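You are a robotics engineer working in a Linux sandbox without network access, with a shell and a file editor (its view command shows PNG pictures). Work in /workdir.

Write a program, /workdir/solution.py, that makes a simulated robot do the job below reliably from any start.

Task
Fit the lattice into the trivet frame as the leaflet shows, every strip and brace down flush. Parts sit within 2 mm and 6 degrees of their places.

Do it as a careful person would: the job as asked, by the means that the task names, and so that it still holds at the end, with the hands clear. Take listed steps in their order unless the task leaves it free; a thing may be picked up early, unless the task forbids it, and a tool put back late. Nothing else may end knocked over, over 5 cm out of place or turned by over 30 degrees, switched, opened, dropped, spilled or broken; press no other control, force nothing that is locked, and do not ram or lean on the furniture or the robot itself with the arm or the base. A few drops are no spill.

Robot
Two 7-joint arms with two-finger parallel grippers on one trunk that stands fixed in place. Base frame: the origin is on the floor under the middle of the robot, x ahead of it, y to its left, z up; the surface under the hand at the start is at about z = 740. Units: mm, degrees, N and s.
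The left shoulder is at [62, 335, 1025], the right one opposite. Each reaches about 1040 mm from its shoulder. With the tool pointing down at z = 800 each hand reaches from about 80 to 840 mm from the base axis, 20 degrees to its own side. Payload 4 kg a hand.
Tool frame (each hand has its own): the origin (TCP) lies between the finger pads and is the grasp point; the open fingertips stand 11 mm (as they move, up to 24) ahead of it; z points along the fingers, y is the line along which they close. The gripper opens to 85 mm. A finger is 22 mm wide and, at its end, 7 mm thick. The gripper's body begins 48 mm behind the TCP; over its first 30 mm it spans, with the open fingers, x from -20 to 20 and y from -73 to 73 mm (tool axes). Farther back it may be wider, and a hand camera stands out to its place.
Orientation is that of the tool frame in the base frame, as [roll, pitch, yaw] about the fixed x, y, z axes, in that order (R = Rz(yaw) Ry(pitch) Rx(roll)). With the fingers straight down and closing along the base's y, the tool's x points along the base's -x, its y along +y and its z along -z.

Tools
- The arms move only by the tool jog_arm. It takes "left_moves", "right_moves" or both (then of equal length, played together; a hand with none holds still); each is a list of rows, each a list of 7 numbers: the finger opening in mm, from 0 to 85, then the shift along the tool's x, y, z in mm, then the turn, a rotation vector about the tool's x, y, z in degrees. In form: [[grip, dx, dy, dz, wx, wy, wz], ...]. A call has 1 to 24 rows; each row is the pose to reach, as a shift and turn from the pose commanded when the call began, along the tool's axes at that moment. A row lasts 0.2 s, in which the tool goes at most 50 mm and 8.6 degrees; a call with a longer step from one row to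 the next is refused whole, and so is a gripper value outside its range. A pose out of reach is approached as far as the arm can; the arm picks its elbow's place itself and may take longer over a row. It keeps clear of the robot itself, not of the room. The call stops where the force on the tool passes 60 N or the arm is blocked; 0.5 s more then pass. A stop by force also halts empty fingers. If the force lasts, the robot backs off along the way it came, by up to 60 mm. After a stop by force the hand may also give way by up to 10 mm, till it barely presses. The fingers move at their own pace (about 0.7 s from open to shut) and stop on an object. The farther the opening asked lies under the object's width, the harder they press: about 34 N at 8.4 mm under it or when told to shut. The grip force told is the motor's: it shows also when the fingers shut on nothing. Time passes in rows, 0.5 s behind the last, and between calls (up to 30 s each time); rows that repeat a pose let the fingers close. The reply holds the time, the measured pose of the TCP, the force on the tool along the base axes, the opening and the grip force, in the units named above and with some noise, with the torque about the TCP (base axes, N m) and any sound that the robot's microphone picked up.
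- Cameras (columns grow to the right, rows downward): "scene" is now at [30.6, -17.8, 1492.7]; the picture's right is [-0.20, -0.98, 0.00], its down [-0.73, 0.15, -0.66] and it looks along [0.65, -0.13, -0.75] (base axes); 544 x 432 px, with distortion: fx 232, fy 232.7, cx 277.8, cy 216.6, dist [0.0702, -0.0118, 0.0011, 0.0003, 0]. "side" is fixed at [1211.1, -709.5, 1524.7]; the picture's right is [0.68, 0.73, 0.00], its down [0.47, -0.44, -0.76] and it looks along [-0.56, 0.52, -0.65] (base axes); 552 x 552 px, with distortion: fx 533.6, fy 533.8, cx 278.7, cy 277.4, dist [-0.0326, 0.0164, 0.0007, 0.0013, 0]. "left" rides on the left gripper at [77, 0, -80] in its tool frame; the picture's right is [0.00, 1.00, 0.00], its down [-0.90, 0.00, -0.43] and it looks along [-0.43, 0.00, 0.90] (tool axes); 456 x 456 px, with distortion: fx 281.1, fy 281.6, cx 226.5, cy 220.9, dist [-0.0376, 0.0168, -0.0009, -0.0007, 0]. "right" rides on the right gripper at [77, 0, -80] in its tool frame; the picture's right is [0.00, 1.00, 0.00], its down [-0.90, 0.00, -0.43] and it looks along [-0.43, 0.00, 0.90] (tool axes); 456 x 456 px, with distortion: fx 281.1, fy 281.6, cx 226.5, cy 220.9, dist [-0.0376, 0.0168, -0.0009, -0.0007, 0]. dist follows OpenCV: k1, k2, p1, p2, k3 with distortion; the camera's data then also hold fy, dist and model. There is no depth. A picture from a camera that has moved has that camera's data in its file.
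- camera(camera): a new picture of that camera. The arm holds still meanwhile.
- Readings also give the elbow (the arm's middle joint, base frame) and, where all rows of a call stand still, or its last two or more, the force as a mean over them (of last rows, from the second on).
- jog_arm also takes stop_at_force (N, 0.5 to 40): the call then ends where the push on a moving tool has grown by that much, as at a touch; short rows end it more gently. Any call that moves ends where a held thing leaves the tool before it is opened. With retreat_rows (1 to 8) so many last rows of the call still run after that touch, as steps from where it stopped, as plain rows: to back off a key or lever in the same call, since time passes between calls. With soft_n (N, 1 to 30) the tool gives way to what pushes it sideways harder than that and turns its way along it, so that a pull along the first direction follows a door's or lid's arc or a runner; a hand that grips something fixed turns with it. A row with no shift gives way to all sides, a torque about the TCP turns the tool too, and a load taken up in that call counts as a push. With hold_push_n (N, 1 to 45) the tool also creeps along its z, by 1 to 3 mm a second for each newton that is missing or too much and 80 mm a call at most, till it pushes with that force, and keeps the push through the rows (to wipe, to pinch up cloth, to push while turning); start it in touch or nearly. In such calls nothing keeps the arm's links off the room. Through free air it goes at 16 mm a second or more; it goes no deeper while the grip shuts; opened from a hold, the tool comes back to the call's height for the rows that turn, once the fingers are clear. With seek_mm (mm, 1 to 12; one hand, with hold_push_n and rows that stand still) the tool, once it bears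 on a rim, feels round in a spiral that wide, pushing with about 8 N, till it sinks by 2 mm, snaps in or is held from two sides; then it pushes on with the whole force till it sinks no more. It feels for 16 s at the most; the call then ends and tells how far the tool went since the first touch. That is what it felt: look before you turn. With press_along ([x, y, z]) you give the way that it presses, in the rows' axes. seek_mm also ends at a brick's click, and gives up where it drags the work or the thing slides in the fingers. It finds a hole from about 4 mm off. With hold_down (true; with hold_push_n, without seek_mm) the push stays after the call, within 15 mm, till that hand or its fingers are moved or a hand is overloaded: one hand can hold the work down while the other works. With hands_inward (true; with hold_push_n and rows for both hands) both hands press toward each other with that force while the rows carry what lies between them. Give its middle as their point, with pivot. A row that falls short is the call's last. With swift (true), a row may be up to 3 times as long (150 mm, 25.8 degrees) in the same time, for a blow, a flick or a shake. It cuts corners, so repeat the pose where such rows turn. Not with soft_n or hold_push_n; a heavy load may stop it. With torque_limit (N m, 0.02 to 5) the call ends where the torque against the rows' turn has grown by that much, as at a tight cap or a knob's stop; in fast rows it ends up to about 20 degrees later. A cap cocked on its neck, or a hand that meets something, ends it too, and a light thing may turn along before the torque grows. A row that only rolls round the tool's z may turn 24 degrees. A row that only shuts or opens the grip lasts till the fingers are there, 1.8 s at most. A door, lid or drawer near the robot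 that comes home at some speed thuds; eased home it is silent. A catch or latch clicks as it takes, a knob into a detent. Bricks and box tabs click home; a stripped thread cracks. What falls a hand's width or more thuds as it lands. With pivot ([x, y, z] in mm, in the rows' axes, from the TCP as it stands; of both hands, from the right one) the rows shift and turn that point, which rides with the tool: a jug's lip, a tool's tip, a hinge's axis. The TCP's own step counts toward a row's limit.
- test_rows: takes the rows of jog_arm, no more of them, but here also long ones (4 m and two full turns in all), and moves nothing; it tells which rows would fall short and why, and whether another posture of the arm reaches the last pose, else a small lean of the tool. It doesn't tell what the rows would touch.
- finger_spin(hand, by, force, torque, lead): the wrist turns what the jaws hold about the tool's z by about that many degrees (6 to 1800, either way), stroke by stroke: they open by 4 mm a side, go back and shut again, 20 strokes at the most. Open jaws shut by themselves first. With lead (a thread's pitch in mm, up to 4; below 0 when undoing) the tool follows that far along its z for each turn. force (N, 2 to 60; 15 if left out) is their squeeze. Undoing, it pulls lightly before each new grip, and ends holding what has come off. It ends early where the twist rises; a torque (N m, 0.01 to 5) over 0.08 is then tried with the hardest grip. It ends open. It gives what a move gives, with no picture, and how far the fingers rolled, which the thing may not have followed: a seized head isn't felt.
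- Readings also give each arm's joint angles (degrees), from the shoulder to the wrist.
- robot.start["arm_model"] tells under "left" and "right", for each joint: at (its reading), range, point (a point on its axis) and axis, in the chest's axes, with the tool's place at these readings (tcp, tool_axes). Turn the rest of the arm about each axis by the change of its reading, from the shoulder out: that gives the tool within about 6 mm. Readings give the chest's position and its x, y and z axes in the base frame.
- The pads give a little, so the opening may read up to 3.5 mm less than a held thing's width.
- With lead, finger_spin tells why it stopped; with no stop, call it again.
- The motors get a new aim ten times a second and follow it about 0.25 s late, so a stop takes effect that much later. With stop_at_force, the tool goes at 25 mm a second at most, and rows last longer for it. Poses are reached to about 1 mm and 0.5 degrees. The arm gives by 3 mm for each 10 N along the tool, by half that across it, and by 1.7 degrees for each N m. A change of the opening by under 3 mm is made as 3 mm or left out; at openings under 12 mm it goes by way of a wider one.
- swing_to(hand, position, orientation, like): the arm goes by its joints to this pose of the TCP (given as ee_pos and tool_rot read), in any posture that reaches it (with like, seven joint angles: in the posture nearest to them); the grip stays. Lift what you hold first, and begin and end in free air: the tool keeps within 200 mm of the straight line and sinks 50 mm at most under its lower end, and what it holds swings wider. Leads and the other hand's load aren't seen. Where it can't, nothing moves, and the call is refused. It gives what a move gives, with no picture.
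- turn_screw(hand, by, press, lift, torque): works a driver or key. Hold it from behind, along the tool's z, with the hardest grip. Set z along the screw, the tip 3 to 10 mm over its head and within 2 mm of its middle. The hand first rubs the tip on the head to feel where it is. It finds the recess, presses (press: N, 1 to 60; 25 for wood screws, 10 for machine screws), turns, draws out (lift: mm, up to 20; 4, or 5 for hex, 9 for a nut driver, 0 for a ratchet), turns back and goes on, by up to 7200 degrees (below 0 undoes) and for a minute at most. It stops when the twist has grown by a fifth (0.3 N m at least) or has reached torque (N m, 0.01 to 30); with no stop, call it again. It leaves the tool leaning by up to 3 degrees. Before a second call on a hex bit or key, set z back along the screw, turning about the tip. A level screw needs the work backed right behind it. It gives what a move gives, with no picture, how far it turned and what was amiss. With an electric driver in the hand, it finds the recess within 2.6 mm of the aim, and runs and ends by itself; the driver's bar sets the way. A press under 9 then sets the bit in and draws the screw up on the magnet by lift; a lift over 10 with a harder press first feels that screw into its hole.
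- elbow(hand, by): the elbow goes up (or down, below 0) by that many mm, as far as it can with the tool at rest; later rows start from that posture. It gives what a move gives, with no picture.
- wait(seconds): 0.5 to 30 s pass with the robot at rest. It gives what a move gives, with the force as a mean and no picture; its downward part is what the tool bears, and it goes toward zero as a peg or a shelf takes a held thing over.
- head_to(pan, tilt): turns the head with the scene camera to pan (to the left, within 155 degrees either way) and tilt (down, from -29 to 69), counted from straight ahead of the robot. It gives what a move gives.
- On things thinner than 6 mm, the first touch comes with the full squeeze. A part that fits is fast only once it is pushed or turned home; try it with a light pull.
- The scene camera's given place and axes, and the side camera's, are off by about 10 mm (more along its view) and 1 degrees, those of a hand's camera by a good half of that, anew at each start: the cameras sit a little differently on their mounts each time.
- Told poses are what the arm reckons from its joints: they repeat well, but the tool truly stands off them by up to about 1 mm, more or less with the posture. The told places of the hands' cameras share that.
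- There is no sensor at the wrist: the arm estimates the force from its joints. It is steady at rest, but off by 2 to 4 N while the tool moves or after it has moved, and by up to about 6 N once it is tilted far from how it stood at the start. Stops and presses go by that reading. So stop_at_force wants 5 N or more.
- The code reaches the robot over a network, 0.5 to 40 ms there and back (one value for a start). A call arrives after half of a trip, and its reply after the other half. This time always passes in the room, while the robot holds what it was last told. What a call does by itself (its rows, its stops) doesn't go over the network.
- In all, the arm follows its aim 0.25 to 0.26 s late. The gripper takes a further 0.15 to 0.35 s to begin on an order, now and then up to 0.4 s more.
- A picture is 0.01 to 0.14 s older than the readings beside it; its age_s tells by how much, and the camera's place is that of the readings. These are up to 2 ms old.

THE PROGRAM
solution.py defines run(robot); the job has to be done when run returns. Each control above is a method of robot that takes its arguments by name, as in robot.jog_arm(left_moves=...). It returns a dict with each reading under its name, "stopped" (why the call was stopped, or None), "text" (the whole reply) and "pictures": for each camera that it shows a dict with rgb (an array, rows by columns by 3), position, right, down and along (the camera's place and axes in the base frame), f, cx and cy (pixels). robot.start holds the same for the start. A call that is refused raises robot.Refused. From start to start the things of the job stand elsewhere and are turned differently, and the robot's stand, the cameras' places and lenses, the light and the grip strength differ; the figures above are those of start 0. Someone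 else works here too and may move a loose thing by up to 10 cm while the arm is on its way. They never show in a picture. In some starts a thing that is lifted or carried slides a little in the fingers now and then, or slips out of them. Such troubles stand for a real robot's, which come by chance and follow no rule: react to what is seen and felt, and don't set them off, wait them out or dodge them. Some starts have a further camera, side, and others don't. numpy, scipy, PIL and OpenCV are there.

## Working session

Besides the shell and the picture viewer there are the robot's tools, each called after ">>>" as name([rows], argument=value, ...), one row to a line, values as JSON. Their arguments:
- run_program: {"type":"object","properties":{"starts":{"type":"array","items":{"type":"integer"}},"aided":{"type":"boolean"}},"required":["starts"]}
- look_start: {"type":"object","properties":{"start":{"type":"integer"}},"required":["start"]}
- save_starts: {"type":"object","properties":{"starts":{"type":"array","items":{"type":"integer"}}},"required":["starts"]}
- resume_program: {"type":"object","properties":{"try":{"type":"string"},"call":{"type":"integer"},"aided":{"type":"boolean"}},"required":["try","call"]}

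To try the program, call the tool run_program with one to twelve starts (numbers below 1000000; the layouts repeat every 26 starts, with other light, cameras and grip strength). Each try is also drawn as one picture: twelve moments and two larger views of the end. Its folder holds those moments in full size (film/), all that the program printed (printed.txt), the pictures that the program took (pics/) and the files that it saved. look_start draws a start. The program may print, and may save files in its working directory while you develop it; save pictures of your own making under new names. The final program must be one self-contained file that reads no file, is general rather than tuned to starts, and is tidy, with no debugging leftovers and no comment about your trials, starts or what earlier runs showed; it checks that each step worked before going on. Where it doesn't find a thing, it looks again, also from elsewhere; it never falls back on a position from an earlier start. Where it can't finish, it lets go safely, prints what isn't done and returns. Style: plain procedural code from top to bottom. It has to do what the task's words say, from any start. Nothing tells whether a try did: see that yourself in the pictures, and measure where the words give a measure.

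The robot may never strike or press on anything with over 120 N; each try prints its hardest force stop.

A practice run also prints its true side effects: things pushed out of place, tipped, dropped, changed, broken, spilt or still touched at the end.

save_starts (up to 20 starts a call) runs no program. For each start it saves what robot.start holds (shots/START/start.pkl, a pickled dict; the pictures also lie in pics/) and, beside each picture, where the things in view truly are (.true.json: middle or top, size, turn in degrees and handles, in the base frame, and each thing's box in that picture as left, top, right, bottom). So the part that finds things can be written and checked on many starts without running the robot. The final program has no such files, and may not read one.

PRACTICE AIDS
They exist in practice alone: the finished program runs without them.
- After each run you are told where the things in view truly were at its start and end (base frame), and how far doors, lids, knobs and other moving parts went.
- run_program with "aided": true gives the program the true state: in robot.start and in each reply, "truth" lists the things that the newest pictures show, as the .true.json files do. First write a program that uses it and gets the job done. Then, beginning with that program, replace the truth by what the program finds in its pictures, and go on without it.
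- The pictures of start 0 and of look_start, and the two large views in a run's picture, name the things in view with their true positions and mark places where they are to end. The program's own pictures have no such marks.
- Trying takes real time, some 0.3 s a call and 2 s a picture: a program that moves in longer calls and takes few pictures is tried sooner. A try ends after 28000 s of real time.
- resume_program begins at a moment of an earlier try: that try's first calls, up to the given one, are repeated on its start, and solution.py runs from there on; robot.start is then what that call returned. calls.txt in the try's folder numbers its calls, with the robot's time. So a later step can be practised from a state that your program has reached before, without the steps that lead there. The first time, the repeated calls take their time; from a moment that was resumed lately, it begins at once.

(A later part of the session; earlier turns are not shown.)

```bash
cd /workdir && cat dev/e_plan.py dev/g_run.py
```

```text
# ---------------------------------------------------------------- choosing grips

SPARE = 12.0
BACK = 60.0
NEVER = np.inf
FRAME_AIR = boxes((-103, 103, -103, 103, 0, 80))
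RELEASE_HEIGHTS = {"bearer": (0,), "cross": (0,), "brace": (0, 8, 10)}


def grip_pose(down, closing, tip, lean, width):
    """Tool pose with the fingertips' middle at `tip`, leaning from `down` about the closing direction."""
    return axes_pose(np.cross(closing, down), closing, down, tip) @ pose(turn=(0, lean, 0)) @ pose((0, 0, -fingertip(width)))


def build_grips(kind):
    """The ways to hold a part: tool poses in its own axes, the width between the fingers, and a cost.

    A way names the part's axes along which the fingers point and close. A depth of 99 means as deep as the part is.
    """
    half, axes = HALF[kind], np.eye(3)
    if kind == "brace":
        ways = [(2, 1, 0.0, (0, 3, 8, 13), (0, 6, 12, 20, 30, 42), (11, 7, 5)),
                (1, 2, 1.0, (0, 8, 16, 21), (0, 7, 14, 22), (99, 3)),
                (0, 1, 3.0, (0,), (0, 15, 30), (16,)),
                (2, 0, 8.0, (0, 6), (0, 12, 24, 36), (14, 9))]
    else:
        ways = [(2, 1, 0.0, (0, 23, 62), (0, 6, 12, 20, 30, 42), (11, 7)),
                (1, 2, 1.0, (0, 23, 62), (0, 7, 14, 22), (99, 3))]
    pad, rows = np.linspace(-10, 10, 11), []
    for down, closing, base, shifts, leans, depths in ways:
        third = 3 - down - closing
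        shifts, leans = (np.union1d(values, np.negative(values)) for values in (shifts, leans))
        for side, flip, shift, lean, depth in grid((1, -1), (1, -1), shifts, leans, depths):
            reach = min(depth, 2 * half[down] - 0.4 - 11 * abs(np.sin(np.radians(lean))))
            tip = side * (half[down] - reach) * axes[down] + shift * axes[third]
            T = grip_pose(-side * axes[down], flip * axes[closing], tip, lean, 2 * half[closing])
            edge = tip + np.outer(pad, T[:3, 0])
            on_part = (np.abs(edge[:, third]) < half[third] - 2) & (side * edge[:, down] < half[down] - 2.5)
            hold = 1.0 if third == 1 else on_part.mean()
            cost = base + (abs(lean) / 14) ** 1.5 + 2 * abs(shift) / half[0] + 2.5 * depths.index(depth) + 3 * (1 - hold)
            if hold > 0.3:
                rows.append((T, 2 * half[closing], cost, depth > 50, closing == 1))
    return Thing(**dict(zip(("poses", "width", "cost", "to_floor", "by_faces"), map(np.array, zip(*rows)))))


GRIPS = {kind: build_grips(kind) for kind in HALF}


def backed(T, distance):
    return T @ pose((0, 0, -distance))


def free_space(job, hand, T, openings, things):
    """The gap, up to 4 mm, between the things and the empty hand at each tool pose with its opening."""
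    gaps = np.zeros(len(T))
    openings = np.broadcast_to(openings, len(T))
    for opening in np.unique(openings):
        some = openings == opening
        gaps[some] = clearance(np.concatenate([placed(T[some], hand_boxes(opening)), link_boxes(job, hand, T[some])], 1), things, 4.0)
    return gaps


def reach_cost(job, hand, T, slack=0.0):
    """What it costs to stand at the tool poses T and a little above them; NEVER where the arm can't."""
    room = np.minimum(room_in_joints(job, hand, T), room_in_joints(job, hand, raised(T, 45)) + 3)
    return np.where((room > -3 * slack) & (T[..., 2, 2] < -0.55), np.maximum(0, 1 - room / 15), NEVER)


def pick_costs(job, hand, part):
    """For each grip: the cost of picking a loose part up with it, the tool pose in the part's axes, the spare opening."""
    grips, things = GRIPS[part.kind], surroundings(job, part)
    best = Thing(cost=np.full(len(grips.cost), NEVER), poses=grips.poses.copy(), spare=np.full(len(grips.cost), SPARE))
    tips = pose(np.outer(fingertip(grips.width), UP))
    for roll, spare in [(0, SPARE), (0, 7)] + [(way * roll, SPARE) for roll in (5, 10, 17, 24) for way in (1, -1)]:
        poses = grips.poses @ tips @ pose(turn=(roll, 0, 0)) @ inv(tips)
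        T = part.pose @ poses
        cost = grips.cost + reach_cost(job, hand, T) + 4 * (1 + T[:, 2, 2]) + (SPARE - spare) / 4 + abs(roll) * 0.7
        cost += 6 * np.array([job.misses.count(way) for way in zip(grips.width, grips.to_floor)])
        cost[(cost >= best.cost) | (roll != 0) & ~grips.by_faces] = NEVER
        for back, extra, least in ((0, 0, -0.7), (2.5, spare, 0.8), (25, spare, 2.0)):
            some = np.isfinite(cost)
            gaps = free_space(job, hand, backed(T[some], back), grips.width[some] + extra, things)
            cost[some] += np.where(gaps < least, NEVER, 2 * np.maximum(0, min(back, 1.8) - gaps) * (back > 0))
        better = cost < best.cost
        best.cost[better], best.poses[better], best.spare[better] = cost[better], poses[better], spare
    return best


def seats_of(slots):
    """Each slot, with each pose in the frame that fills it."""
    turns = [(0, 0, 0), (0, 0, 180), (180, 0, 0), (0, 180, 0)]
    return [(slot, slot.pose @ pose(turn=turn)) for slot in slots for turn in turns[:4 if slot.kind == "brace" else 2]]


def seat_costs(job, hand, kind, poses, slots, slack=0.0):
    """Cost of putting a part in with each of the tool poses (rows, in the part's axes) at each seat (columns),
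    and the height at which it has to be let go, so that the fingers stay clear of the lattice."""
    T = job.frame @ np.array([seat for _, seat in seats_of(slots)]) @ poses[:, None]
    cost = reach_cost(job, hand, T, slack) + 8 * (1 + T[..., 2, 2])
    cost[np.abs(poses[:, 1, 1]) < 0.9] = NEVER
    height, things = np.full(cost.shape, NEVER), surroundings(job)
    for level in RELEASE_HEIGHTS[kind] + (11.5,) * (kind == "brace" and slack > 0):
        some = np.isfinite(cost) & np.isinf(height)
        free = free_space(job, hand, raised(T[some], level), 2 * HALF[kind][1] + 8, things) > 0.9 - slack
        height[some] = np.where(free, level, NEVER)
    return cost + height / 2, height


def placing_costs(job, kind, slots):
    """For each hand, the cost of putting a part into one of the slots with each of the grips."""
    grips = GRIPS[kind]
    return {hand: 2 * grips.cost + seat_costs(job, hand, kind, grips.poses, slots)[0].min(1) for hand in HANDS}


def taking_costs(kind, giver, grip, width, placing):
    """Cost of each grip for the other hand, when it takes over a part that `giver` holds with `grip`.

    If the other hand can't put the part in, it takes it so that it can be stood on the bench.
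    """
    grips = GRIPS[kind]
    cost = placing[OTHER[giver]].copy()
    if width > 10:
        cost = np.minimum(cost, np.where(grips.by_faces & (np.abs(grips.poses[:, 2, 2]) > 0.9), grips.cost + 25, NEVER))
    B = np.vstack([placed(grip, hand_boxes(width + extra)) for extra in (0, SPARE - 4)])
    for own_width in np.unique(grips.width):
        some = np.isfinite(cost) & (grips.width == own_width)
        gaps = clearance(placed(grips.poses[some], hand_boxes(own_width + SPARE)), B, 8.0)
        cost[some] += np.where(gaps < 2.5, NEVER, (8 - gaps) / 2)
    return cost


def on_frame(job, part):
    return clearance(part_box(part)[None], placed(job.frame, FRAME_AIR))[0] < -3


def plan_fetch(job, slots, parts, extra_costs=0.0):
    """The best way to pick up one of the parts for one of the slots; None if there is none.

    It goes straight in if it can, else by way of the other hand, else by way of a free spot on the bench.
    """
    kind = slots[0].kind
    grips, placing = GRIPS[kind], placing_costs(job, kind, slots)
    picks = [(part, hand, pick_costs(job, hand, part)) for part in parts for hand in HANDS]
    for (_, _, pick), extra in zip(picks, np.repeat(np.broadcast_to(extra_costs, len(parts)), len(HANDS))):
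        pick.cost += extra
    picks.sort(key=lambda entry: entry[2].cost.min())
    plans, passing = [], {}

    def note(part, hand, pick, grip, onward):
        plans.append(Thing(cost=pick.cost[grip] + onward, part=part, hand=hand, grip=grip,
                           pose=pick.poses[grip], spare=pick.spare[grip]))

    for part, hand, pick in picks:
        grip = (pick.cost + placing[hand]).argmin()
        note(part, hand, pick, grip, placing[hand][grip])
        note(part, hand, pick, pick.cost.argmin(), 50 - 20 * grips.by_faces[pick.cost.argmin()])
    for part, hand, pick in picks:
        for grip in np.argsort(pick.cost)[:60]:
            if pick.cost[grip] + 12 >= min(plan.cost for plan in plans):
                break
            if (hand, grip) not in passing:
                passing[hand, grip] = taking_costs(kind, hand, grips.poses[grip], grips.width[grip], placing).min()
            note(part, hand, pick, grip, 12 + passing[hand, grip])
    return min((plan for plan in plans if np.isfinite(plan.cost)), key=lambda plan: plan.cost, default=None)


def plan_touch(job, points, things):
    """Cost, hand and tool pose for the shut fingertips to bear on the first of the points and go on to the others."""
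    T = np.array([grip_pose(-UP, pose(turn=turn * UP)[:3, 0], points[0], lean, 0) @ pose((11 * np.sign(lean), 0, 0))
                  for turn, lean in grid(np.arange(0, 360, 15), np.arange(-48, 49, 8))])
    plans = []
    for hand in HANDS:
        cost = 20 * (1 + T[:, 2, 2]) + effort(job, hand, T) / 1000
        for point in points:
            there = pose(point - points[0]) @ T
            cost += reach_cost(job, hand, there)
            some = np.isfinite(cost)
            cost[some] += np.where(free_space(job, hand, raised(there[some], 2), 0.0, things) < 1.2, NEVER, 0)
        plans.append((cost.min(), hand, T[cost.argmin()]))
    return min(plans, key=lambda plan: plan[0])


def best_place(job, kind, poses, costs):
    """Index of the pose, out of some with the given costs, from which a part would be fetched most easily."""
    slots = [slot for slot in job.slots if slot.kind == kind and not slot.filled]
    parts = [Thing(kind=kind, pose=P, index=i) for i, P in enumerate(poses)]
    plan = plan_fetch(job, slots[:4], parts, costs) if slots and parts else None
    return plan.part.index if plan else 0


def extent(part, direction):
    """How far a part reaches from its middle in a direction."""
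    return np.min(HALF[part.kind] / np.maximum(np.abs(direction @ part.pose[:3, :3]), 1e-3))


def plan_nudge(job, part):
    """Hand, tool pose and two shifts for drawing a part over the bench to where it is easy to take."""
    things, box = surroundings(job), grown(part_box(part), -1.5)
    vias, ends = job.random.normal(0, 1, (2, 1500, 3)) * job.random.uniform(20, 140, (1500, 1)) * (1, 1, 0)
    ends += vias
    ways = np.concatenate([np.linspace(0, vias, 9), np.linspace(vias, ends, 9)[1:]])
    gaps = clearance(placed(pose(ways.reshape(-1, 3)), box), things[1:]).reshape(len(ways), -1)
    room = clearance(placed(pose(ends), box), np.vstack([things[1:], placed(job.frame, FRAME_AIR), clutter_boxes(job)]), 28.0)
    above = from_stance(np.c_[part.pose[:3, 3] + ends + 25 * UP, np.zeros((len(ends), 3))])
    span = np.min([posture(job, hand, above)[0] for hand in HANDS], 0)
    cost = (norm(vias, axis=1) + norm(ends - vias, axis=1)) / 50 - room / 5 + np.maximum(0, span - LONGEST + 20) / 6
    cost += 30 * (gaps.min(0) < min(1.0, gaps[0, 0] - 0.5)) + 3 * (gaps[3:].min(0) < 5) + 30 * (norm(ends, axis=1) < 25)
    top = part.pose[:3, 3] + UP * extent(part, UP)
    plans = []
    for i in np.argsort(cost)[:200]:
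        if len(plans) < 30 and all(norm(ends[i] - ends[other]) > 22 for other, _, _ in plans):
            rear = top - unit(vias[i]) * np.clip(extent(part, unit(vias[i])) - 7, 0, 40)
            worth, hand, T = plan_touch(job, rear + ways[::4, i], things)
            plans += [(i, hand, T)] * bool(np.isfinite(worth))
    if not plans:
        raise Trouble(f"no hand can get at a {part.kind}")
    some = [i for i, _, _ in plans]
    i, hand, T = plans[best_place(job, part.kind, pose(ends[some]) @ part.pose, cost[some])]
    return hand, T, (vias[i], ends[i])


def clutter_boxes(job):
    return placed(pose(job.clutter), boxes((-8, 8, -8, 8, 0, 50)))[:, 0]


def plan_rest(job, hand):
    """Poses, the best first, for the held part on free spots of the bench, where it is easy to pick up again."""
    part = job.held[hand]
    up = -part.pose[2, :3]
    axis = 1 + np.abs(up[1:]).argmax()
    roll = 90 * np.round(np.degrees(np.arctan2(up[1], up[2])) / 90)
    spots = grid(np.arange(440, 830, 25), job.frame[1, 3] + np.arange(-525, 526, 25),
                 [job.bench + HALF[part.kind][axis]], [0], [0], np.arange(0, 360, 30))
    P = pose(spots[:, :3], spots[:, 3:]) @ pose(turn=(roll, 0, 0))
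    T = P @ inv(part.pose)
    cost = reach_cost(job, hand, T) + effort(job, hand, T) / 300 + np.maximum(0, np.abs(spots[:, 1]) - 330) / 50
    order = np.argsort(cost + 3 * job.random.random(len(cost)))[:np.isfinite(cost).sum()]
    things = np.vstack([surroundings(job)[1:], placed(pose(-job.dragged) @ job.frame, FRAME_AIR), clutter_boxes(job)])
    order = order[clearance(placed(P[order], boxes(np.outer(HALF[part.kind], (-1, 1)))), things, 30.0) > 28][:300]
    order = order[free_space(job, hand, raised(T[order], 8), 85.0, surroundings(job)) > 3][:40]
    return np.roll(P[order], -best_place(job, part.kind, P[order], cost[order]), 0)[:12]


def plan_meeting(job, giver, costs):
    """The giver's tool pose and the taker's grip for a hand-over, out of the grips with the given costs."""
    part, taker = job.held[giver], OTHER[giver]
    grips = GRIPS[part.kind]
    places = grid((560, 620, 680), np.arange(-200, 201, 50), job.bench + np.array([130, 180, 240]))
    turns = Rotation.from_quat(job.random.normal(size=(5000, 4))).as_rotvec(degrees=True)
    P = pose(places[job.random.integers(len(places), size=len(turns))], turns)
    room = np.minimum(*[room_in_joints(job, giver, backed(P @ inv(part.pose), back)) for back in (0, BACK)])
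    P, room = P[room > 8], room[room > 8]
    A = P @ inv(part.pose)
    over_frame = np.abs(apply(inv(job.frame), P[:, :3, 3])[:, :2]).max(1) < 130
    options = []
    for grip in np.argsort(costs)[:min(6, np.isfinite(costs).sum())]:
        B = P @ grips.poses[grip]
        both = np.min([room] + [room_in_joints(job, taker, backed(B, back)) for back in (0, BACK)], 0)
        cost = costs[grip] + over_frame + P[:, 2, 3] / 100 - np.minimum(both, 30) / 6 + (effort(job, giver, A) + effort(job, taker, B)) / 500
        options += [(cost[i], A[i], B[i], grip) for i in np.argsort(cost + 99 * (both < 8))[:25] if both[i] > 8]
    things = surroundings(job)
    for _, A, B, grip in sorted(options, key=lambda option: option[0]):
        giving = arm_boxes(job, giver, np.array([A, backed(A, BACK)]), 85.0)
        taking = arm_boxes(job, taker, np.array([B, backed(B, BACK)]), 85.0)
        elbows = clearance(link_boxes(job, giver, A[None]), link_boxes(job, taker, B), 60.0)[0]
        if min(clearance(giving, things, 45.0).min(), clearance(taking, things, 45.0).min()) > 40 and elbows > 50:
            return A, grip
    raise Trouble("no place was found for a hand-over")


def plan_drag(job, goal):
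    """Cost, hand and tool pose (in the frame's axes) for sliding the frame to `goal` by its rim."""
    grips = np.array([pose(turn=90 * quarter * UP) @ grip_pose(-UP, np.array([flip, 0, 0]), (96, along, RIM - 12), lean, 14)
                      for quarter, flip, along, lean in grid(range(4), (1, -1), (0, -23, 23, -69, 69), (0, -12, 12, -24, 24))])
    lever = np.cross(grips[:, :3, 3], unit(offset(job.frame, goal)[:3]))[:, 2]
    cost = np.abs(lever) / 30 + np.abs(grips[:, :2, 3]).min(1) / 100 + 20 * (1 + grips[:, 2, 2])
    lies, plans = job.frame, []
    for hand in HANDS:
        total = cost + effort(job, hand, lies @ grips) / 1000
        for job.frame in (goal, lies):
            total = total + reach_cost(job, hand, job.frame @ grips)
            some = np.isfinite(total)
            total[some] += np.where(free_space(job, hand, job.frame @ grips[some], 14 + SPARE, surroundings(job)) < 1.5, NEVER, 0)
        plans.append((total.min(), hand, grips[total.argmin()]))
    return min(plans, key=lambda plan: plan[0])


def frame_way_clear(job, goal):
    """Whether the frame can slide straight to `goal` with room to spare."""
    outside = [part_box(part) for part in job.loose if not on_frame(job, part)]
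    things = np.vstack([flat_things(job)[1:], leaflet_boxes(job, 10)] + outside)
    gaps = clearance(placed(np.array([job.frame] + line(job.frame, goal, 15)), FRAME_AIR), things, 12.0)
    return gaps.min() > min(8, gaps[0] - 1)


def plan_frame_place(job):
    """Where the frame has to lie for the hands to reach all its open slots; None if it can stay."""
    shifts = grid(np.arange(-220, 121, 10), np.arange(-100, 101, 20), [0])
    frames = pose(shifts) @ job.frame
    cost = norm(shifts, axis=1) / 60 + 3 * shifts.any(1)
    for slot in job.slots:
        if not slot.filled:
            grips = GRIPS[slot.kind]
            usable = grips.by_faces & (grips.cost < 3) & (grips.poses[:, 2, 2] < 0)
            if slot.kind == "cross":
                usable &= np.abs(np.abs((grips.poses @ (0, 0, fingertip(6), 1))[:, 0]) - 23) < 1
            T = frames[:, None] @ slot.pose @ grips.poses[usable]
            supply = sum(part.pose[1, 3] for part in job.loose if part.kind == slot.kind)
            cost += np.min([(2 * grips.cost[usable] + 2 * reach_cost(job, hand, T)).min(1) + 4 * (SIDE[hand] * supply < 0)
                            for hand in HANDS] + [np.full(len(cost), 100)], 0)
    for i in np.argsort(cost):
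        if not shifts[i].any():
            return None
        if frame_way_clear(job, frames[i]) and np.isfinite(plan_drag(job, frames[i])[0]):
            return frames[i]


# ---------------------------------------------------------------- the job

MOST_MOVES, MOST_TROUBLES_IN_A_ROW = 200, 12


def new_job(robot):
    job = Thing(robot=robot, read={}, bench=BENCH, frame=None, leaflet=None, boards=[], loose=[], clutter=np.zeros((0, 3)),
                slots=build_slots(), last_seen=None, searched=False, reachable_at=None, dragged=np.zeros(3),
                misses=[], reviews=0, flush=False, white={}, mount_doubt=10.0, random=np.random.default_rng(0),
                mount={hand: np.eye(4) for hand in HANDS}, held={hand: None for hand in HANDS},
                opening={hand: 85.0 for hand in HANDS},
                shoulder={hand: np.array([60.0, 330.0 * SIDE[hand], 1025.0]) for hand in HANDS})
    take_readings(job, robot.start)
    job.aim = {hand: tool_pose(job, hand) for hand in HANDS}
    job.eye = {hand: inv(job.aim[hand]) @ told_pose(robot.start["pictures"][hand]) for hand in HANDS}
    return job


def next_slots(job):
    """The open slots of the leaflet's first step that isn't done yet."""
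    empty = [slot for slot in job.slots if not slot.filled]
    return [slot for slot in empty if slot.step == empty[0].step]


def fallen_in(job):
    """A loose part that stands in an open slot, with that slot; None if there is none."""
    for part in job.loose:
        for slot, seat in seats_of([slot for slot in job.slots if slot.kind == part.kind and not slot.filled]):
            miss = np.abs(offset(job.frame @ seat, part.pose))
            if slot.failures < 2 and (miss < (2.5, 2, 5, 8, np.degrees(6 / HALF[part.kind][0]), 4)).all():
                return part, slot
    return None


def advance(job, slots):
    """Takes the next step toward filling one of the slots."""
    for hand, part in job.held.items():
        if part:
            if part.failures > 2 or part.passes > 3:
                return put_down(job, hand)
            costs = seat_costs(job, hand, part.kind, inv(part.pose)[None], slots, 0.6)[0][0]
            if np.isinf(costs).all():
                return hand_over(job, hand, slots)
            slot, seat = seats_of(slots)[costs.argmin()]
            return insert(job, hand, slot, seat)
    if not job.searched:
        search_bench(job, 0 if job.reachable_at is None else 30)
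        job.searched, job.last_seen = True, None
    elif job.last_seen is not None and lacking(job):
        point, job.last_seen = job.last_seen, None
        search_near(job, point)
    elif found := fallen_in(job):
        part, slot = found
        forget(job, part)
        slot.filled = True
        make_flush(job, [slot])
    elif job.reachable_at is None or norm(job.frame[:3, 3] - job.reachable_at) > 20:
        place = plan_frame_place(job)
        if place is not None:
            drag_frame(job, place)
        job.reachable_at = (job.frame if place is None else place)[:3, 3]
    else:
        fetch(job, slots)


def fetch(job, slots):
    """Picks a part up for one of the slots, or first moves one that can't be picked up. One that lies on the frame comes first."""
    parts = [part for part in job.loose if part.kind == slots[0].kind]
    parts = [part for part in parts if on_frame(job, part)] or parts
    plan = plan_fetch(job, slots, parts)
    if plan and len(job.misses) < 3:
        pick_up(job, plan)
    elif parts:
        job.misses = job.misses[1:]
        nudge(job, plan.part if plan else parts[job.random.integers(len(parts))])
    else:
        job.searched = False
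        raise Trouble(f"no {slots[0].kind} was found")


def slide_back(job):
    """Slides the frame back to where it was taken from, or as near to there as is clear."""
    for share in (1.0, 0.85, 0.7, 0.5):
        goal = pose(-share * job.dragged) @ job.frame
        if frame_way_clear(job, goal) and np.isfinite(plan_drag(job, goal)[0]):
            return drag_frame(job, goal)
    job.dragged = np.zeros(3)
    raise Trouble("the frame could not be slid back")


def rise(job, hand):
    """Gets a hand straight up into free air, without what it may have caught hold of."""
    if not job.held[hand] and job.opening[hand] == 0:
        set_opening(job, hand, min(85.0, job.read[hand + "_grip_width"] + 12))
    here = job.aim[hand]
    if here[2, 3] < job.bench + 95:
        slide(job, hand, raised(here, job.bench + 100 - here[2, 3]), 10.0)


def recover(job):
    """Gets the hands clear and looks where the frame is."""
    for hand in HANDS:
        rise(job, hand)
    if job.mount_doubt == 0:
        check_frame(job)


def assemble(job):
    """Works through the leaflet's steps, and takes stock again after each one that goes wrong."""
    troubles, shaken = [], False
    for _ in range(MOST_MOVES):
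        checkpoint(job)
        try:
            if shaken:
                shaken = False
                recover(job)
            elif job.mount_doubt > 0:
                get_bearings(job)
            elif slots := next_slots(job):
                advance(job, slots)
            elif not job.flush and job.reviews < 3:
                job.reviews += 1
                make_flush(job, job.slots)
                job.flush = True
            elif norm(job.dragged) > 25:
                slide_back(job)
            else:
                return
        except (Trouble, ValueError) as trouble:
            log("TROUBLE", trouble, "" if isinstance(trouble, Trouble) else "BUG " + __import__("traceback").format_exc())
            print(f"Trouble: {trouble}.")
            troubles.append(sum(slot.filled for slot in job.slots))
            shaken = True
            if troubles.count(troubles[-1]) >= MOST_TROUBLES_IN_A_ROW:
                return


def let_go_here(job, hand):
    """Sets the held part down on whatever lies under the hand."""
    above = job.aim[hand]
    slide(job, hand, raised(above, job.bench - above[2, 3]), 10.0, stop_at_force=7)
    width, job.held[hand] = job.held[hand].width, None
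    set_opening(job, hand, width + SPARE)
    slide(job, hand, above)


def clear_hands(job):
    """Lays down what is still held, and takes the hands away."""
    for step in (put_down, let_go_here, rise, park):
        for hand in HANDS:
            try:
                if job.held[hand] or step in (rise, park):
                    step(job, hand)
            except Trouble as trouble:
                print(f"Trouble: {trouble}.")


def run(robot):
    job = new_job(robot)
    assemble(job)
    clear_hands(job)
    empty = [slot.kind for slot in job.slots if not slot.filled]
    if empty:
        print("Not done: still to fit are", ", ".join(f"{empty.count(kind)} x {kind}" for kind in HALF if kind in empty) + ".")
    elif not job.flush:
        print("Not done: all parts are in, but not all were seen to be flush.")
    else:
        print("Done: all strips and braces sit flush in the frame.")
```

```bash
cd /workdir && cat dev/f_act.py
```

```text
# ---------------------------------------------------------------- handling the parts

TILT = {"bearer": 1.5, "cross": 1.5, "brace": 5.0}
LAST_ENTRY = {"bearer": 18.0, "cross": 9.0, "brace": 18.0}
LEAD = {"bearer": (-1.2, 0.5), "cross": (0.0, 0.0), "brace": (-2.0, 0.4)}


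def shift(job, hand, goal, step=12.0):
    """A straight move that must not meet anything."""
    stopped = slide(job, hand, goal, step)
    if stopped:
        raise Trouble(f"the {hand} hand was stopped: {stopped}")


def lower_until(job, hand, lag, steps):
    """Goes down in steps of 1 mm, that many at most, till the tool lags that far behind its aim."""
    free = job.read[hand + "_ee_pos"][2] - job.aim[hand][2, 3]
    for _ in range(steps):
        shift(job, hand, raised(job.aim[hand], -1.0))
        if job.read[hand + "_ee_pos"][2] - job.aim[hand][2, 3] - free > lag:
            return


def close_on(job, hand, width):
    """Shuts the fingers, and tells whether something of that width is between them.

    A part that is taken by its narrow edges gets a light squeeze: a hard one makes it jump out.
    """
    asked = width - 3 if width > 15 else 0.0
    found = set_opening(job, hand, asked)
    if job.read[hand + "_finger_force"] < 10:
        found = set_opening(job, hand, asked)
    log("  closed", found, width, brief(job, hand))
    return max(width - 3.5, asked + 1.5) < found < width + 2


def fit_held(job, hand, views, slipped=True):
    """Fits the held part in the views; with `slipped`, also where it may have slid between the fingers."""
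    part = job.held[hand]
    tool = views[0].tool if views[0].hand == hand else tool_pose(job, hand)
    loose = np.abs(part.pose[1, :3]) < 0.7
    doubt = np.r_[np.where(loose, 2.5, 1.5), np.where(loose, 0.6, 3.0)]
    edges, tip = SHAPES[part.kind]["edges"], fingertip(part.width)
    fits = []
    for sag, slip, turn in grid((0, 4), (0, -4, 4), (0, -6, 6)):
        guess = pose((slip, 0, tip - 5 + sag), (0, turn, 0)) @ pose((0, 0, 5 - tip)) @ part.pose
        x, y, z = apply(guess, edges[:, :3]).T
        off_pads = (np.abs(x) > 13) | (z > tip + 1.5) | (np.abs(y) < part.width / 2 - 1.5)
        shape = dict(SHAPES[part.kind], edges=edges[off_pads])
        found = search_pose(job, views, shape, tool @ guess, doubt * 0.7)
        fits.append(fit_pose(job, views, shape, found, doubt, about=tool @ guess))
        if fits[0].support > 0.8 or not slipped:
            break
    best = max(fits, key=evidence)
    if best.support < 0.8 or best.count < 0.8 * fits[0].count or evidence(best) < evidence(fits[0]) + 10:
        best = fits[0]
    best.in_hand = inv(tool) @ best.pose
    log("  held", [v.n for v in views], round(best.support, 2), best.count, offset(part.pose, best.in_hand), *(("first", round(fits[0].support, 2), fits[0].count) if best is not fits[0] else ()))
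    return best


def last_look(job, hand, part):
    """Where a loose part lies just now. If it has gone from its place, the bench has to be searched anew."""
    view = look(job, hand)
    blockers = np.vstack([grown(fixed_things(job), -0.3), loose_things(job, part)])
    level = np.abs(part.pose[2, :3]) < 0.7
    doubt = np.r_[np.where(level, 2.0, 0.3), np.where(level, 0.3, 1.5)]
    found = search_pose(job, [view], SHAPES[part.kind], part.pose, doubt, blockers)
    fit = fit_pose(job, [view], SHAPES[part.kind], found, doubt, blockers, about=part.pose)
    moved = offset(part.pose, fit.pose)
    log("  last look", view.n, round(fit.support, 2), fit.count, moved)
    job.last_seen = part.pose[:3, 3]
    if fit.support < 0.6 or norm(moved[:3]) > 5 or norm(moved[3:]) > 5:
        job.searched = False
        raise Trouble(f"a {part.kind} is no longer where it was")
    return fit.pose


def nudge(job, part):
    """Draws a part that no grip can take to a better place, with the shut fingertips on top of it."""
    forget(job, part)
    job.last_seen = part.pose[:3, 3]
    hand, goal, moves = plan_nudge(job, part)
    log("NUDGE", part.kind, part.pose[:3, 3], hand, *moves, to_stance(goal))
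    make_room(job, hand, [goal] + [pose(move) @ goal for move in moves])
    job.opening[hand] = 45.0
    travel(job, hand, backed(goal, BACK))
    goal = pose(last_look(job, hand, part)[:3, 3] - part.pose[:3, 3]) @ goal
    set_opening(job, hand, 0.0)
    shift(job, hand, raised(goal, 4))
    lower_until(job, hand, 2.5, 10)
    log("  bearing", job.read[hand + "_ee_pos"][2] - goal[2, 3], brief(job, hand))
    job.last_seen, start = job.last_seen + 0.3 * moves[0], job.aim[hand]
    for move in moves:
        shift(job, hand, pose(move) @ start, 5.0)
    log("  drawn", job.read[hand + "_ee_pos"][2] - goal[2, 3], brief(job, hand), offset(job.aim[hand], tool_pose(job, hand)))
    shift(job, hand, raised(job.aim[hand], 8))
    shift(job, hand, backed(job.aim[hand], BACK))


def pick_up(job, plan):
    """Picks a loose part up, after a last look that it still lies there."""
    hand, part, grips = plan.hand, plan.part, GRIPS[plan.part.kind]
    width = grips.width[plan.grip]
    log("PICK", part.kind, part.pose[:3, 3], hand, round(plan.cost, 1), width, offset(np.eye(4), plan.pose), plan.spare)
    job.opening[hand] = min(85.0, width + 40)
    above = backed(part.pose @ plan.pose, BACK)
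    make_room(job, hand, [above, part.pose @ plan.pose])
    job.misses.append((width, grips.to_floor[plan.grip]))
    travel(job, hand, above)
    goal = last_look(job, hand, part) @ plan.pose
    job.opening[hand] = width + plan.spare
    shift(job, hand, backed(goal, 25))
    correct_aim(job, hand)
    shift(job, hand, raised(goal, 2.0 * grips.to_floor[plan.grip]), 6.0)
    forget(job, part)
    if grips.to_floor[plan.grip]:
        lower_until(job, hand, 0.7, 5)
        log("  floor", job.aim[hand][2, 3] - goal[2, 3], job.read[hand + "_ee_pos"][2] - goal[2, 3], brief(job, hand))
    if not close_on(job, hand, width):
        set_opening(job, hand, width + plan.spare)
        shift(job, hand, backed(goal, BACK))
        raise Trouble(f"the fingers missed a {part.kind}")
    job.misses.pop()
    miss = offset(goal, tool_pose(job, hand))
    in_hand = pose((-miss[0], 0, -miss[2])) @ inv(grips.poses[plan.grip])
    job.held[hand] = Thing(kind=part.kind, pose=in_hand, width=width, passes=0, failures=0)
    lifts = np.array([raised(job.aim[hand], 60), backed(job.aim[hand], 60), raised(backed(job.aim[hand], 25), 40)])
    carried = arm_boxes(job, hand, lifts, width)
    ease = np.minimum(room_in_joints(job, hand, lifts) + 4, 0) + clearance(carried, surroundings(job)) + (0.5, 0, 0)
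    shift(job, hand, lifts[ease.argmax()])


def put_down(job, hand):
    """Lays the held part on a free spot of the bench."""
    part = job.held[hand]
    for P in plan_rest(job, hand):
        goal = P @ inv(part.pose)
        make_room(job, hand, [goal])
        poses = plan_route(job, hand, raised(goal, 45))
        if poses is not None:
            break
    else:
        raise Trouble("no free spot was found on the bench")
    log("PUT DOWN", P[:3, 3])
    follow(job, hand, poses)
    shift(job, hand, raised(goal, 5))
    lower_until(job, hand, 1.0, 10)
    job.held[hand], job.last_seen = None, P[:3, 3]
    set_opening(job, hand, part.width + SPARE)
    shift(job, hand, backed(job.aim[hand], BACK))


def hand_over(job, giver, slots):
    """Passes the held part to the other hand, which takes it so that it can go on."""
    part, taker = job.held[giver], OTHER[giver]
    grips = GRIPS[part.kind]
    placing = placing_costs(job, part.kind, slots)
    for _ in range(3):
        costs = taking_costs(part.kind, giver, inv(part.pose), part.width, placing)
        if np.isinf(costs).all():
            return put_down(job, giver)
        meeting, grip = plan_meeting(job, giver, costs)
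        log("HAND OVER", giver, meeting[:3, 3], meeting[:3, 2], offset(np.eye(4), grips.poses[grip]), round(costs[grip], 1))
        make_room(job, giver, [meeting])
        travel(job, giver, meeting)
        job.opening[taker] = 60.0
        travel(job, taker, backed(tool_pose(job, giver) @ part.pose @ grips.poses[grip], BACK))
        own = fit_held(job, giver, [look(job, giver)])
        expected = part.pose
        if own.support > 0.7:
            part.pose = own.in_hand
        fit = fit_held(job, giver, [look(job, taker)], slipped=False)
        if fit.support > 0.6:
            part.pose = fit.in_hand
        slip = offset(expected, part.pose)
        if max(own.support, fit.support) > 0.6 and norm(slip[:3]) < 5 and norm(slip[3:]) < 6:
            break
    else:
        return put_down(job, giver)
    goal = tool_pose(job, giver) @ part.pose @ grips.poses[grip]
    job.opening[taker] = grips.width[grip] + SPARE
    shift(job, taker, backed(goal, 35))
    correct_aim(job, taker)
    shift(job, taker, goal, 8.0)
    if not close_on(job, taker, grips.width[grip]):
        set_opening(job, taker, grips.width[grip] + SPARE)
        shift(job, taker, backed(goal, BACK))
        part.passes += 1
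        raise Trouble(f"the {taker} hand missed the {part.kind}")
    job.held[giver] = None
    job.held[taker] = Thing(kind=part.kind, pose=inv(grips.poses[grip]), width=grips.width[grip], passes=part.passes + 1, failures=part.failures)
    set_opening(job, giver, part.width + SPARE - 4)
    shift(job, giver, backed(job.aim[giver], BACK))


# ---------------------------------------------------------------- working on the frame

def fit_work(job, view, blockers=None):
    """Fits the frame, with what sits in it, in one view."""
    shape = work_shape(job)
    found = search_pose(job, [view], shape, job.frame, (1.5, 1.5, 0.6, 0.05, 0.05, 0.7), blockers)
    return fit_pose(job, [view], shape, found, (3, 3, 0.8, 0.08, 0.08, 1.5), blockers, about=job.frame)


def aligned(job, views, frame, cover=None):
    """The views that show the frame, each corrected so that it shows it just at the given pose."""
    kept = []
    for view in views:
        fit = fit_work(job, view, cover)
        if fit.support > 0.6:
            view.told = frame @ inv(fit.pose) @ view.told
            kept.append(view)
    return kept


def note_frame(job, T):
    turn = (heading(T) - heading(job.frame) + 45) % 90 - 45
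    job.frame = pose(np.r_[T[:2, 3], job.bench], (0, 0, heading(job.frame) + turn))


def check_frame(job):
    """Looks where the frame lies now, also farther round if it has been moved. Returns the views."""
    hand = min(HANDS, key=lambda hand: 1000 * bool(job.held[hand]) - SIDE[hand] * job.frame[1, 3])
    park(job, OTHER[hand])
    views = []
    for distance, dx, dy in ((240, 0, 0), (340, 0, 0), (320, -60, 120), (320, -60, -120), (320, 100, 0)):
        view = look_at(job, hand, job.frame[:3, 3] + (dx, dy, RIM), distance)
        if view:
            views.append(view)
            fit = fit_work(job, view)
            found = None if fit.support > 0.8 else find_frame(job, [view], 0.5)
            if found:
                known = job.frame
                note_frame(job, found.pose)
                fit, job.frame = fit_work(job, view), known
            log("  frame", view.n, round(fit.support, 2), offset(job.frame, fit.pose))
            if fit.support > 0.7:
                note_frame(job, fit.pose)
                return views
    raise Trouble("the frame was not found")


def drag_frame(job, goal):
    """Slides the frame over the bench, holding it by its rim."""
    check_frame(job)
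    cost, hand, grip = plan_drag(job, goal)
    log("DRAG", job.frame[:3, 3], goal[:3, 3], hand, cost, grip[:3, 3])
    if np.isinf(cost):
        raise Trouble("no hand can slide the frame")
    job.opening[hand] = 14 + SPARE
    make_room(job, hand, [job.frame @ grip, goal @ grip])
    travel(job, hand, backed(job.frame @ grip, 40))
    fit = fit_work(job, look(job, hand))
    if fit.support < 0.65 or norm(offset(job.frame, fit.pose)[:3]) > 4:
        raise Trouble("the frame is no longer where it was")
    shift(job, hand, job.frame @ grip, 8.0)
    if close_on(job, hand, 14):
        start = job.aim[hand]
        slide(job, hand, goal @ inv(job.frame) @ start, 8.0)
        log("  dragged", brief(job, hand), offset(job.aim[hand], tool_pose(job, hand)))
        job.dragged = job.dragged + job.aim[hand][:3, 3] - start[:3, 3]
        note_frame(job, job.aim[hand] @ inv(start) @ job.frame)
    set_opening(job, hand, 14 + SPARE)
    shift(job, hand, backed(job.aim[hand], 50))
    expected = job.frame
    check_frame(job)
    job.dragged = job.dragged + job.frame[:3, 3] - expected[:3, 3]


def sight_over(job, hand, watching):
    """Measures the held part against the frame under it. Returns the frame's pose as this hand sees it."""
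    part = job.held[hand]
    views = [look(job, hand)]
    cover = grown(placed(views[0].tool, part_box(part)), 3)
    work = fit_work(job, views[0], cover)
    log("  work", round(work.support, 2), work.count, offset(job.frame, work.pose))
    if work.support < 0.6:
        raise Trouble("the frame is no longer where it was")
    note_frame(job, work.pose)
    if watching:
        views += aligned(job, [look(job, OTHER[hand])], work.pose, cover)
    fit = fit_held(job, hand, views)
    if fit.support < 0.55 - 0.08 * part.failures:
        part.failures += 1
        raise Trouble(f"the {part.kind} does not sit in the fingers as it should")
    part.pose = fit.in_hand
    return work.pose


def wiggle_rows(size):
    """Offsets along and across a part, 1 mm apart, round a loop that wide."""
    corners = np.array([(0, 0), (-0.7, 0), (-0.7, 1), (-0.7, -1), (0.7, -1), (0.7, 1), (0.7, 0), (0, 0)]) * size
    counts = np.ceil(norm(np.diff(corners, axis=0), axis=1)).astype(int)
    return np.vstack([np.linspace(a, b, count + 1)[1:] for a, b, count in zip(corners, corners[1:], counts)])


def work_in(job, hand, seat, lowest):
    """Feels the held part down to `lowest` over its seat, one end first, wiggling it wherever it bears on an edge.

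    Returns the height over the seat at which it came to rest.
    """
    part = job.held[hand]
    kind, half = part.kind, HALF[part.kind][0]
    dip = half * np.sin(np.radians(TILT[kind]))

    def tool_at(end, height, along=0.0, aside=0.0, pivot=0.0):
        tilted = np.clip((height + dip - LAST_ENTRY[kind] + 5) / 3, 0, 1)
        lead = LEAD[kind][int(height - dip < 15.5)] * tilted
        turn = (0, end * TILT[kind] * tilted, -end * pivot * np.degrees(aside / half))
        T = seat @ pose((end * (lead + along), aside * (1 - pivot), height - 9), turn) @ pose(9 * UP) @ inv(part.pose)
        T[2, 3] = np.round(T[2, 3] - level) + level
        return T

    def lag():
        return job.read[hand + "_ee_pos"][2] - job.aim[hand][2, 3] - free

    level = job.aim[hand][2, 3]
    tilts = np.array([tool_at(end, 10 + dip) if kind == "cross" else tool_at(end, 18) for end in (1, -1)])
    ease = np.minimum(room_in_joints(job, hand, tilts), 10) + clearance(arm_boxes(job, hand, tilts, 6.0)[:, 7:11], leaflet_boxes(job), 20.0)
    end = (1, -1)[ease.argmax()]
    height = np.ceil(20 + dip)
    shift(job, hand, tool_at(end, height + 2), 3.0)
    shift(job, hand, tool_at(end, height), 3.0)
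    free = job.read[hand + "_ee_pos"][2] - job.aim[hand][2, 3]
    trace = []
    while height > (lowest or -4):
        near_edge = min(abs(height - 18), abs(height - LAST_ENTRY[kind])) < dip + 2.5
        height -= 1 if near_edge or height < lowest + 3 else 2
        shift(job, hand, tool_at(end, height), 3.0)
        trace.append(f"{height:.0f}:{lag():.1f}")
        for attempt, size in enumerate((1.3, 1.5, 2.0, 2.0, 3.0, 3.0)):
            if lag() < 1.1 or height + lag() < lowest + (1.0, 2.5)[attempt > 0]:
                break
            pivot = 0.5 * ((height < LAST_ENTRY[kind]) != attempt % 2)
            jog(job, hand, [tool_at(end, height, along, aside, pivot) for along, aside in wiggle_rows(size)])
            trace.append(f"w{lag():.1f}")
        if lag() > 1.5:
            break
    log("  trace", *trace)
    return height + lag()


def release_height(job, hand, slot):
    """How high over its seat the held part has to be let go, as it sits in the fingers now."""
    part = job.held[hand]
    height = seat_costs(job, hand, part.kind, inv(part.pose)[None], [slot], 1.0)[1][0, 0]
    if np.isinf(height):
        raise Trouble(f"the {part.kind} has slid too far in the fingers")
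    return height


def insert(job, hand, slot, seat):
    """Puts the held part into its slot and lets go of it."""
    part, watcher = job.held[hand], OTHER[hand]
    part.pose = part.pose @ inv(seat) @ slot.pose
    log("INSERT", part.kind, hand, slot.pose[:2, 3])
    down = job.frame @ slot.pose @ inv(part.pose)
    make_room(job, hand, [raised(down, 50), down])
    travel(job, hand, raised(down, 50))
    low = raised(job.frame @ slot.pose, 35)
    sweep = np.vstack(arm_boxes(job, hand, np.array([down, backed(down, 65)]), 60.0))
    watching = go_to_see(job, watcher, part_points(part.kind, low), 200, side_directions(low, 0.9), avoid=sweep)
    frame = sight_over(job, hand, watching)
    release_height(job, hand, slot)
    shift(job, hand, raised(frame @ slot.pose @ inv(part.pose), 28))
    correct_aim(job, hand)
    frame = sight_over(job, hand, watching)
    lowest = release_height(job, hand, slot)
    height = work_in(job, hand, frame @ slot.pose, lowest)
    if height > min(lowest + 3, 13):
        part.failures += 1
        shift(job, hand, raised(job.aim[hand], 50 - height), 4.0)
        raise Trouble(f"the {part.kind} did not go in")
    if lowest == 0:
        shift(job, hand, raised(job.aim[hand], 1.0))
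    job.held[hand], slot.filled, job.misses = None, True, []
    set_opening(job, hand, part.width + 8)
    shift(job, hand, backed(job.aim[hand], 20), 5.0)
    job.opening[hand] = 60.0
    shift(job, hand, backed(job.aim[hand], 45))
    place = job.frame @ slot.pose
    views = [look(job, hand)]
    if watching:
        views.append(look(job, watcher))
    elif go_to_see(job, hand, part_points(part.kind, place), 170, side_directions(place, 0.8)):
        views.append(look(job, hand))
    fit = fit_seated(job, slot, aligned(job, views, job.frame, grown(placed(place, SHAPES[slot.kind]["solid"]), 1.5)))
    log("  seated", [v.n for v in views], lowest, round(height, 1), round(fit.support, 2), fit.proud)
    if fit.support < 0.7 or fit.proud.max() > 2.5:
        make_flush(job, [slot])


def fit_seated(job, slot, views):
    """Fits the part that sits in a slot, and tells how far its two ends stand proud."""
    shape, place, half = SHAPES[slot.kind], job.frame @ slot.pose, HALF[slot.kind][0]
    others = Thing(slots=[other for other in job.slots if other is not slot])
    blockers = grown(placed(job.frame, work_shape(others)["solid"]), -0.2)
    swing = np.degrees(1.5 / half)
    fits = []
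    for height in (0, 4, 8):
        found = search_pose(job, views, shape, raised(place, height), (0.4, 0.3, 1.5, 0.5, swing, swing / 5), blockers)
        fits.append(fit_pose(job, views, shape, found, (0.5, 0.4, 4, 1, 2 * swing, swing / 3), blockers, about=raised(place, height)))
    fit = max(fits, key=lambda fit: fit.support + 0.05 * (fit is fits[0]))
    fit.proud = apply(inv(place) @ fit.pose, [(-half, 0, 0), (half, 0, 0)])[:, 2]
    return fit


def press(job, slot, proud):
    """Presses the part in a slot down with the shut fingertips, near the end that stands higher."""
    along = HALF[slot.kind][0] * np.clip(np.diff(proud)[0] / 3, -0.6, 0.6)
    cost, hand, goal = plan_touch(job, apply(job.frame @ slot.pose, [(along, 0, 9)]), surroundings(job))
    if np.isinf(cost):
        raise Trouble(f"no hand can press the {slot.kind} down")
    height = int(proud.max()) + 4
    log("PRESS", slot.kind, slot.pose[:2, 3], hand, along)
    make_room(job, hand, [goal])
    set_opening(job, hand, 0.0)
    travel(job, hand, raised(goal, 45))
    shift(job, hand, raised(goal, height))
    lower_until(job, hand, 6.0, height + 6)
    log("  pressed", job.read[hand + "_ee_pos"][2] - goal[2, 3], brief(job, hand))
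    shift(job, hand, raised(goal, 70))


def make_flush(job, slots):
    """Looks at seated parts from all round and presses down what stands proud. What isn't in its slot counts as lost."""
    for limit in (1.0, 1.0, 1.8):
        check_frame(job)
        views = aligned(job, circle_frame(job), job.frame)
        fits = [(slot, fit_seated(job, slot, views)) for slot in slots]
        log("FLUSH", len(views), *[f"{fit.support:.2f}{fit.proud.round(1)}" for _, fit in fits])
        faults = [(slot, fit) for slot, fit in fits if fit.support < 0.6 or fit.proud.max() > limit]
        if not faults:
            return
        for slot, fit in faults:
            if fit.support > 0.6 and limit == 1.0:
                press(job, slot, fit.proud)
                continue
            pinned = slot.kind != "brace" and any(other.filled and other.step > slot.step for other in job.slots)
            if not pinned:
                slot.filled, job.last_seen = False, fit.pose[:3, 3]
            slot.failures += 1
            raise Trouble(f"a {slot.kind} is not down in its slot")
```

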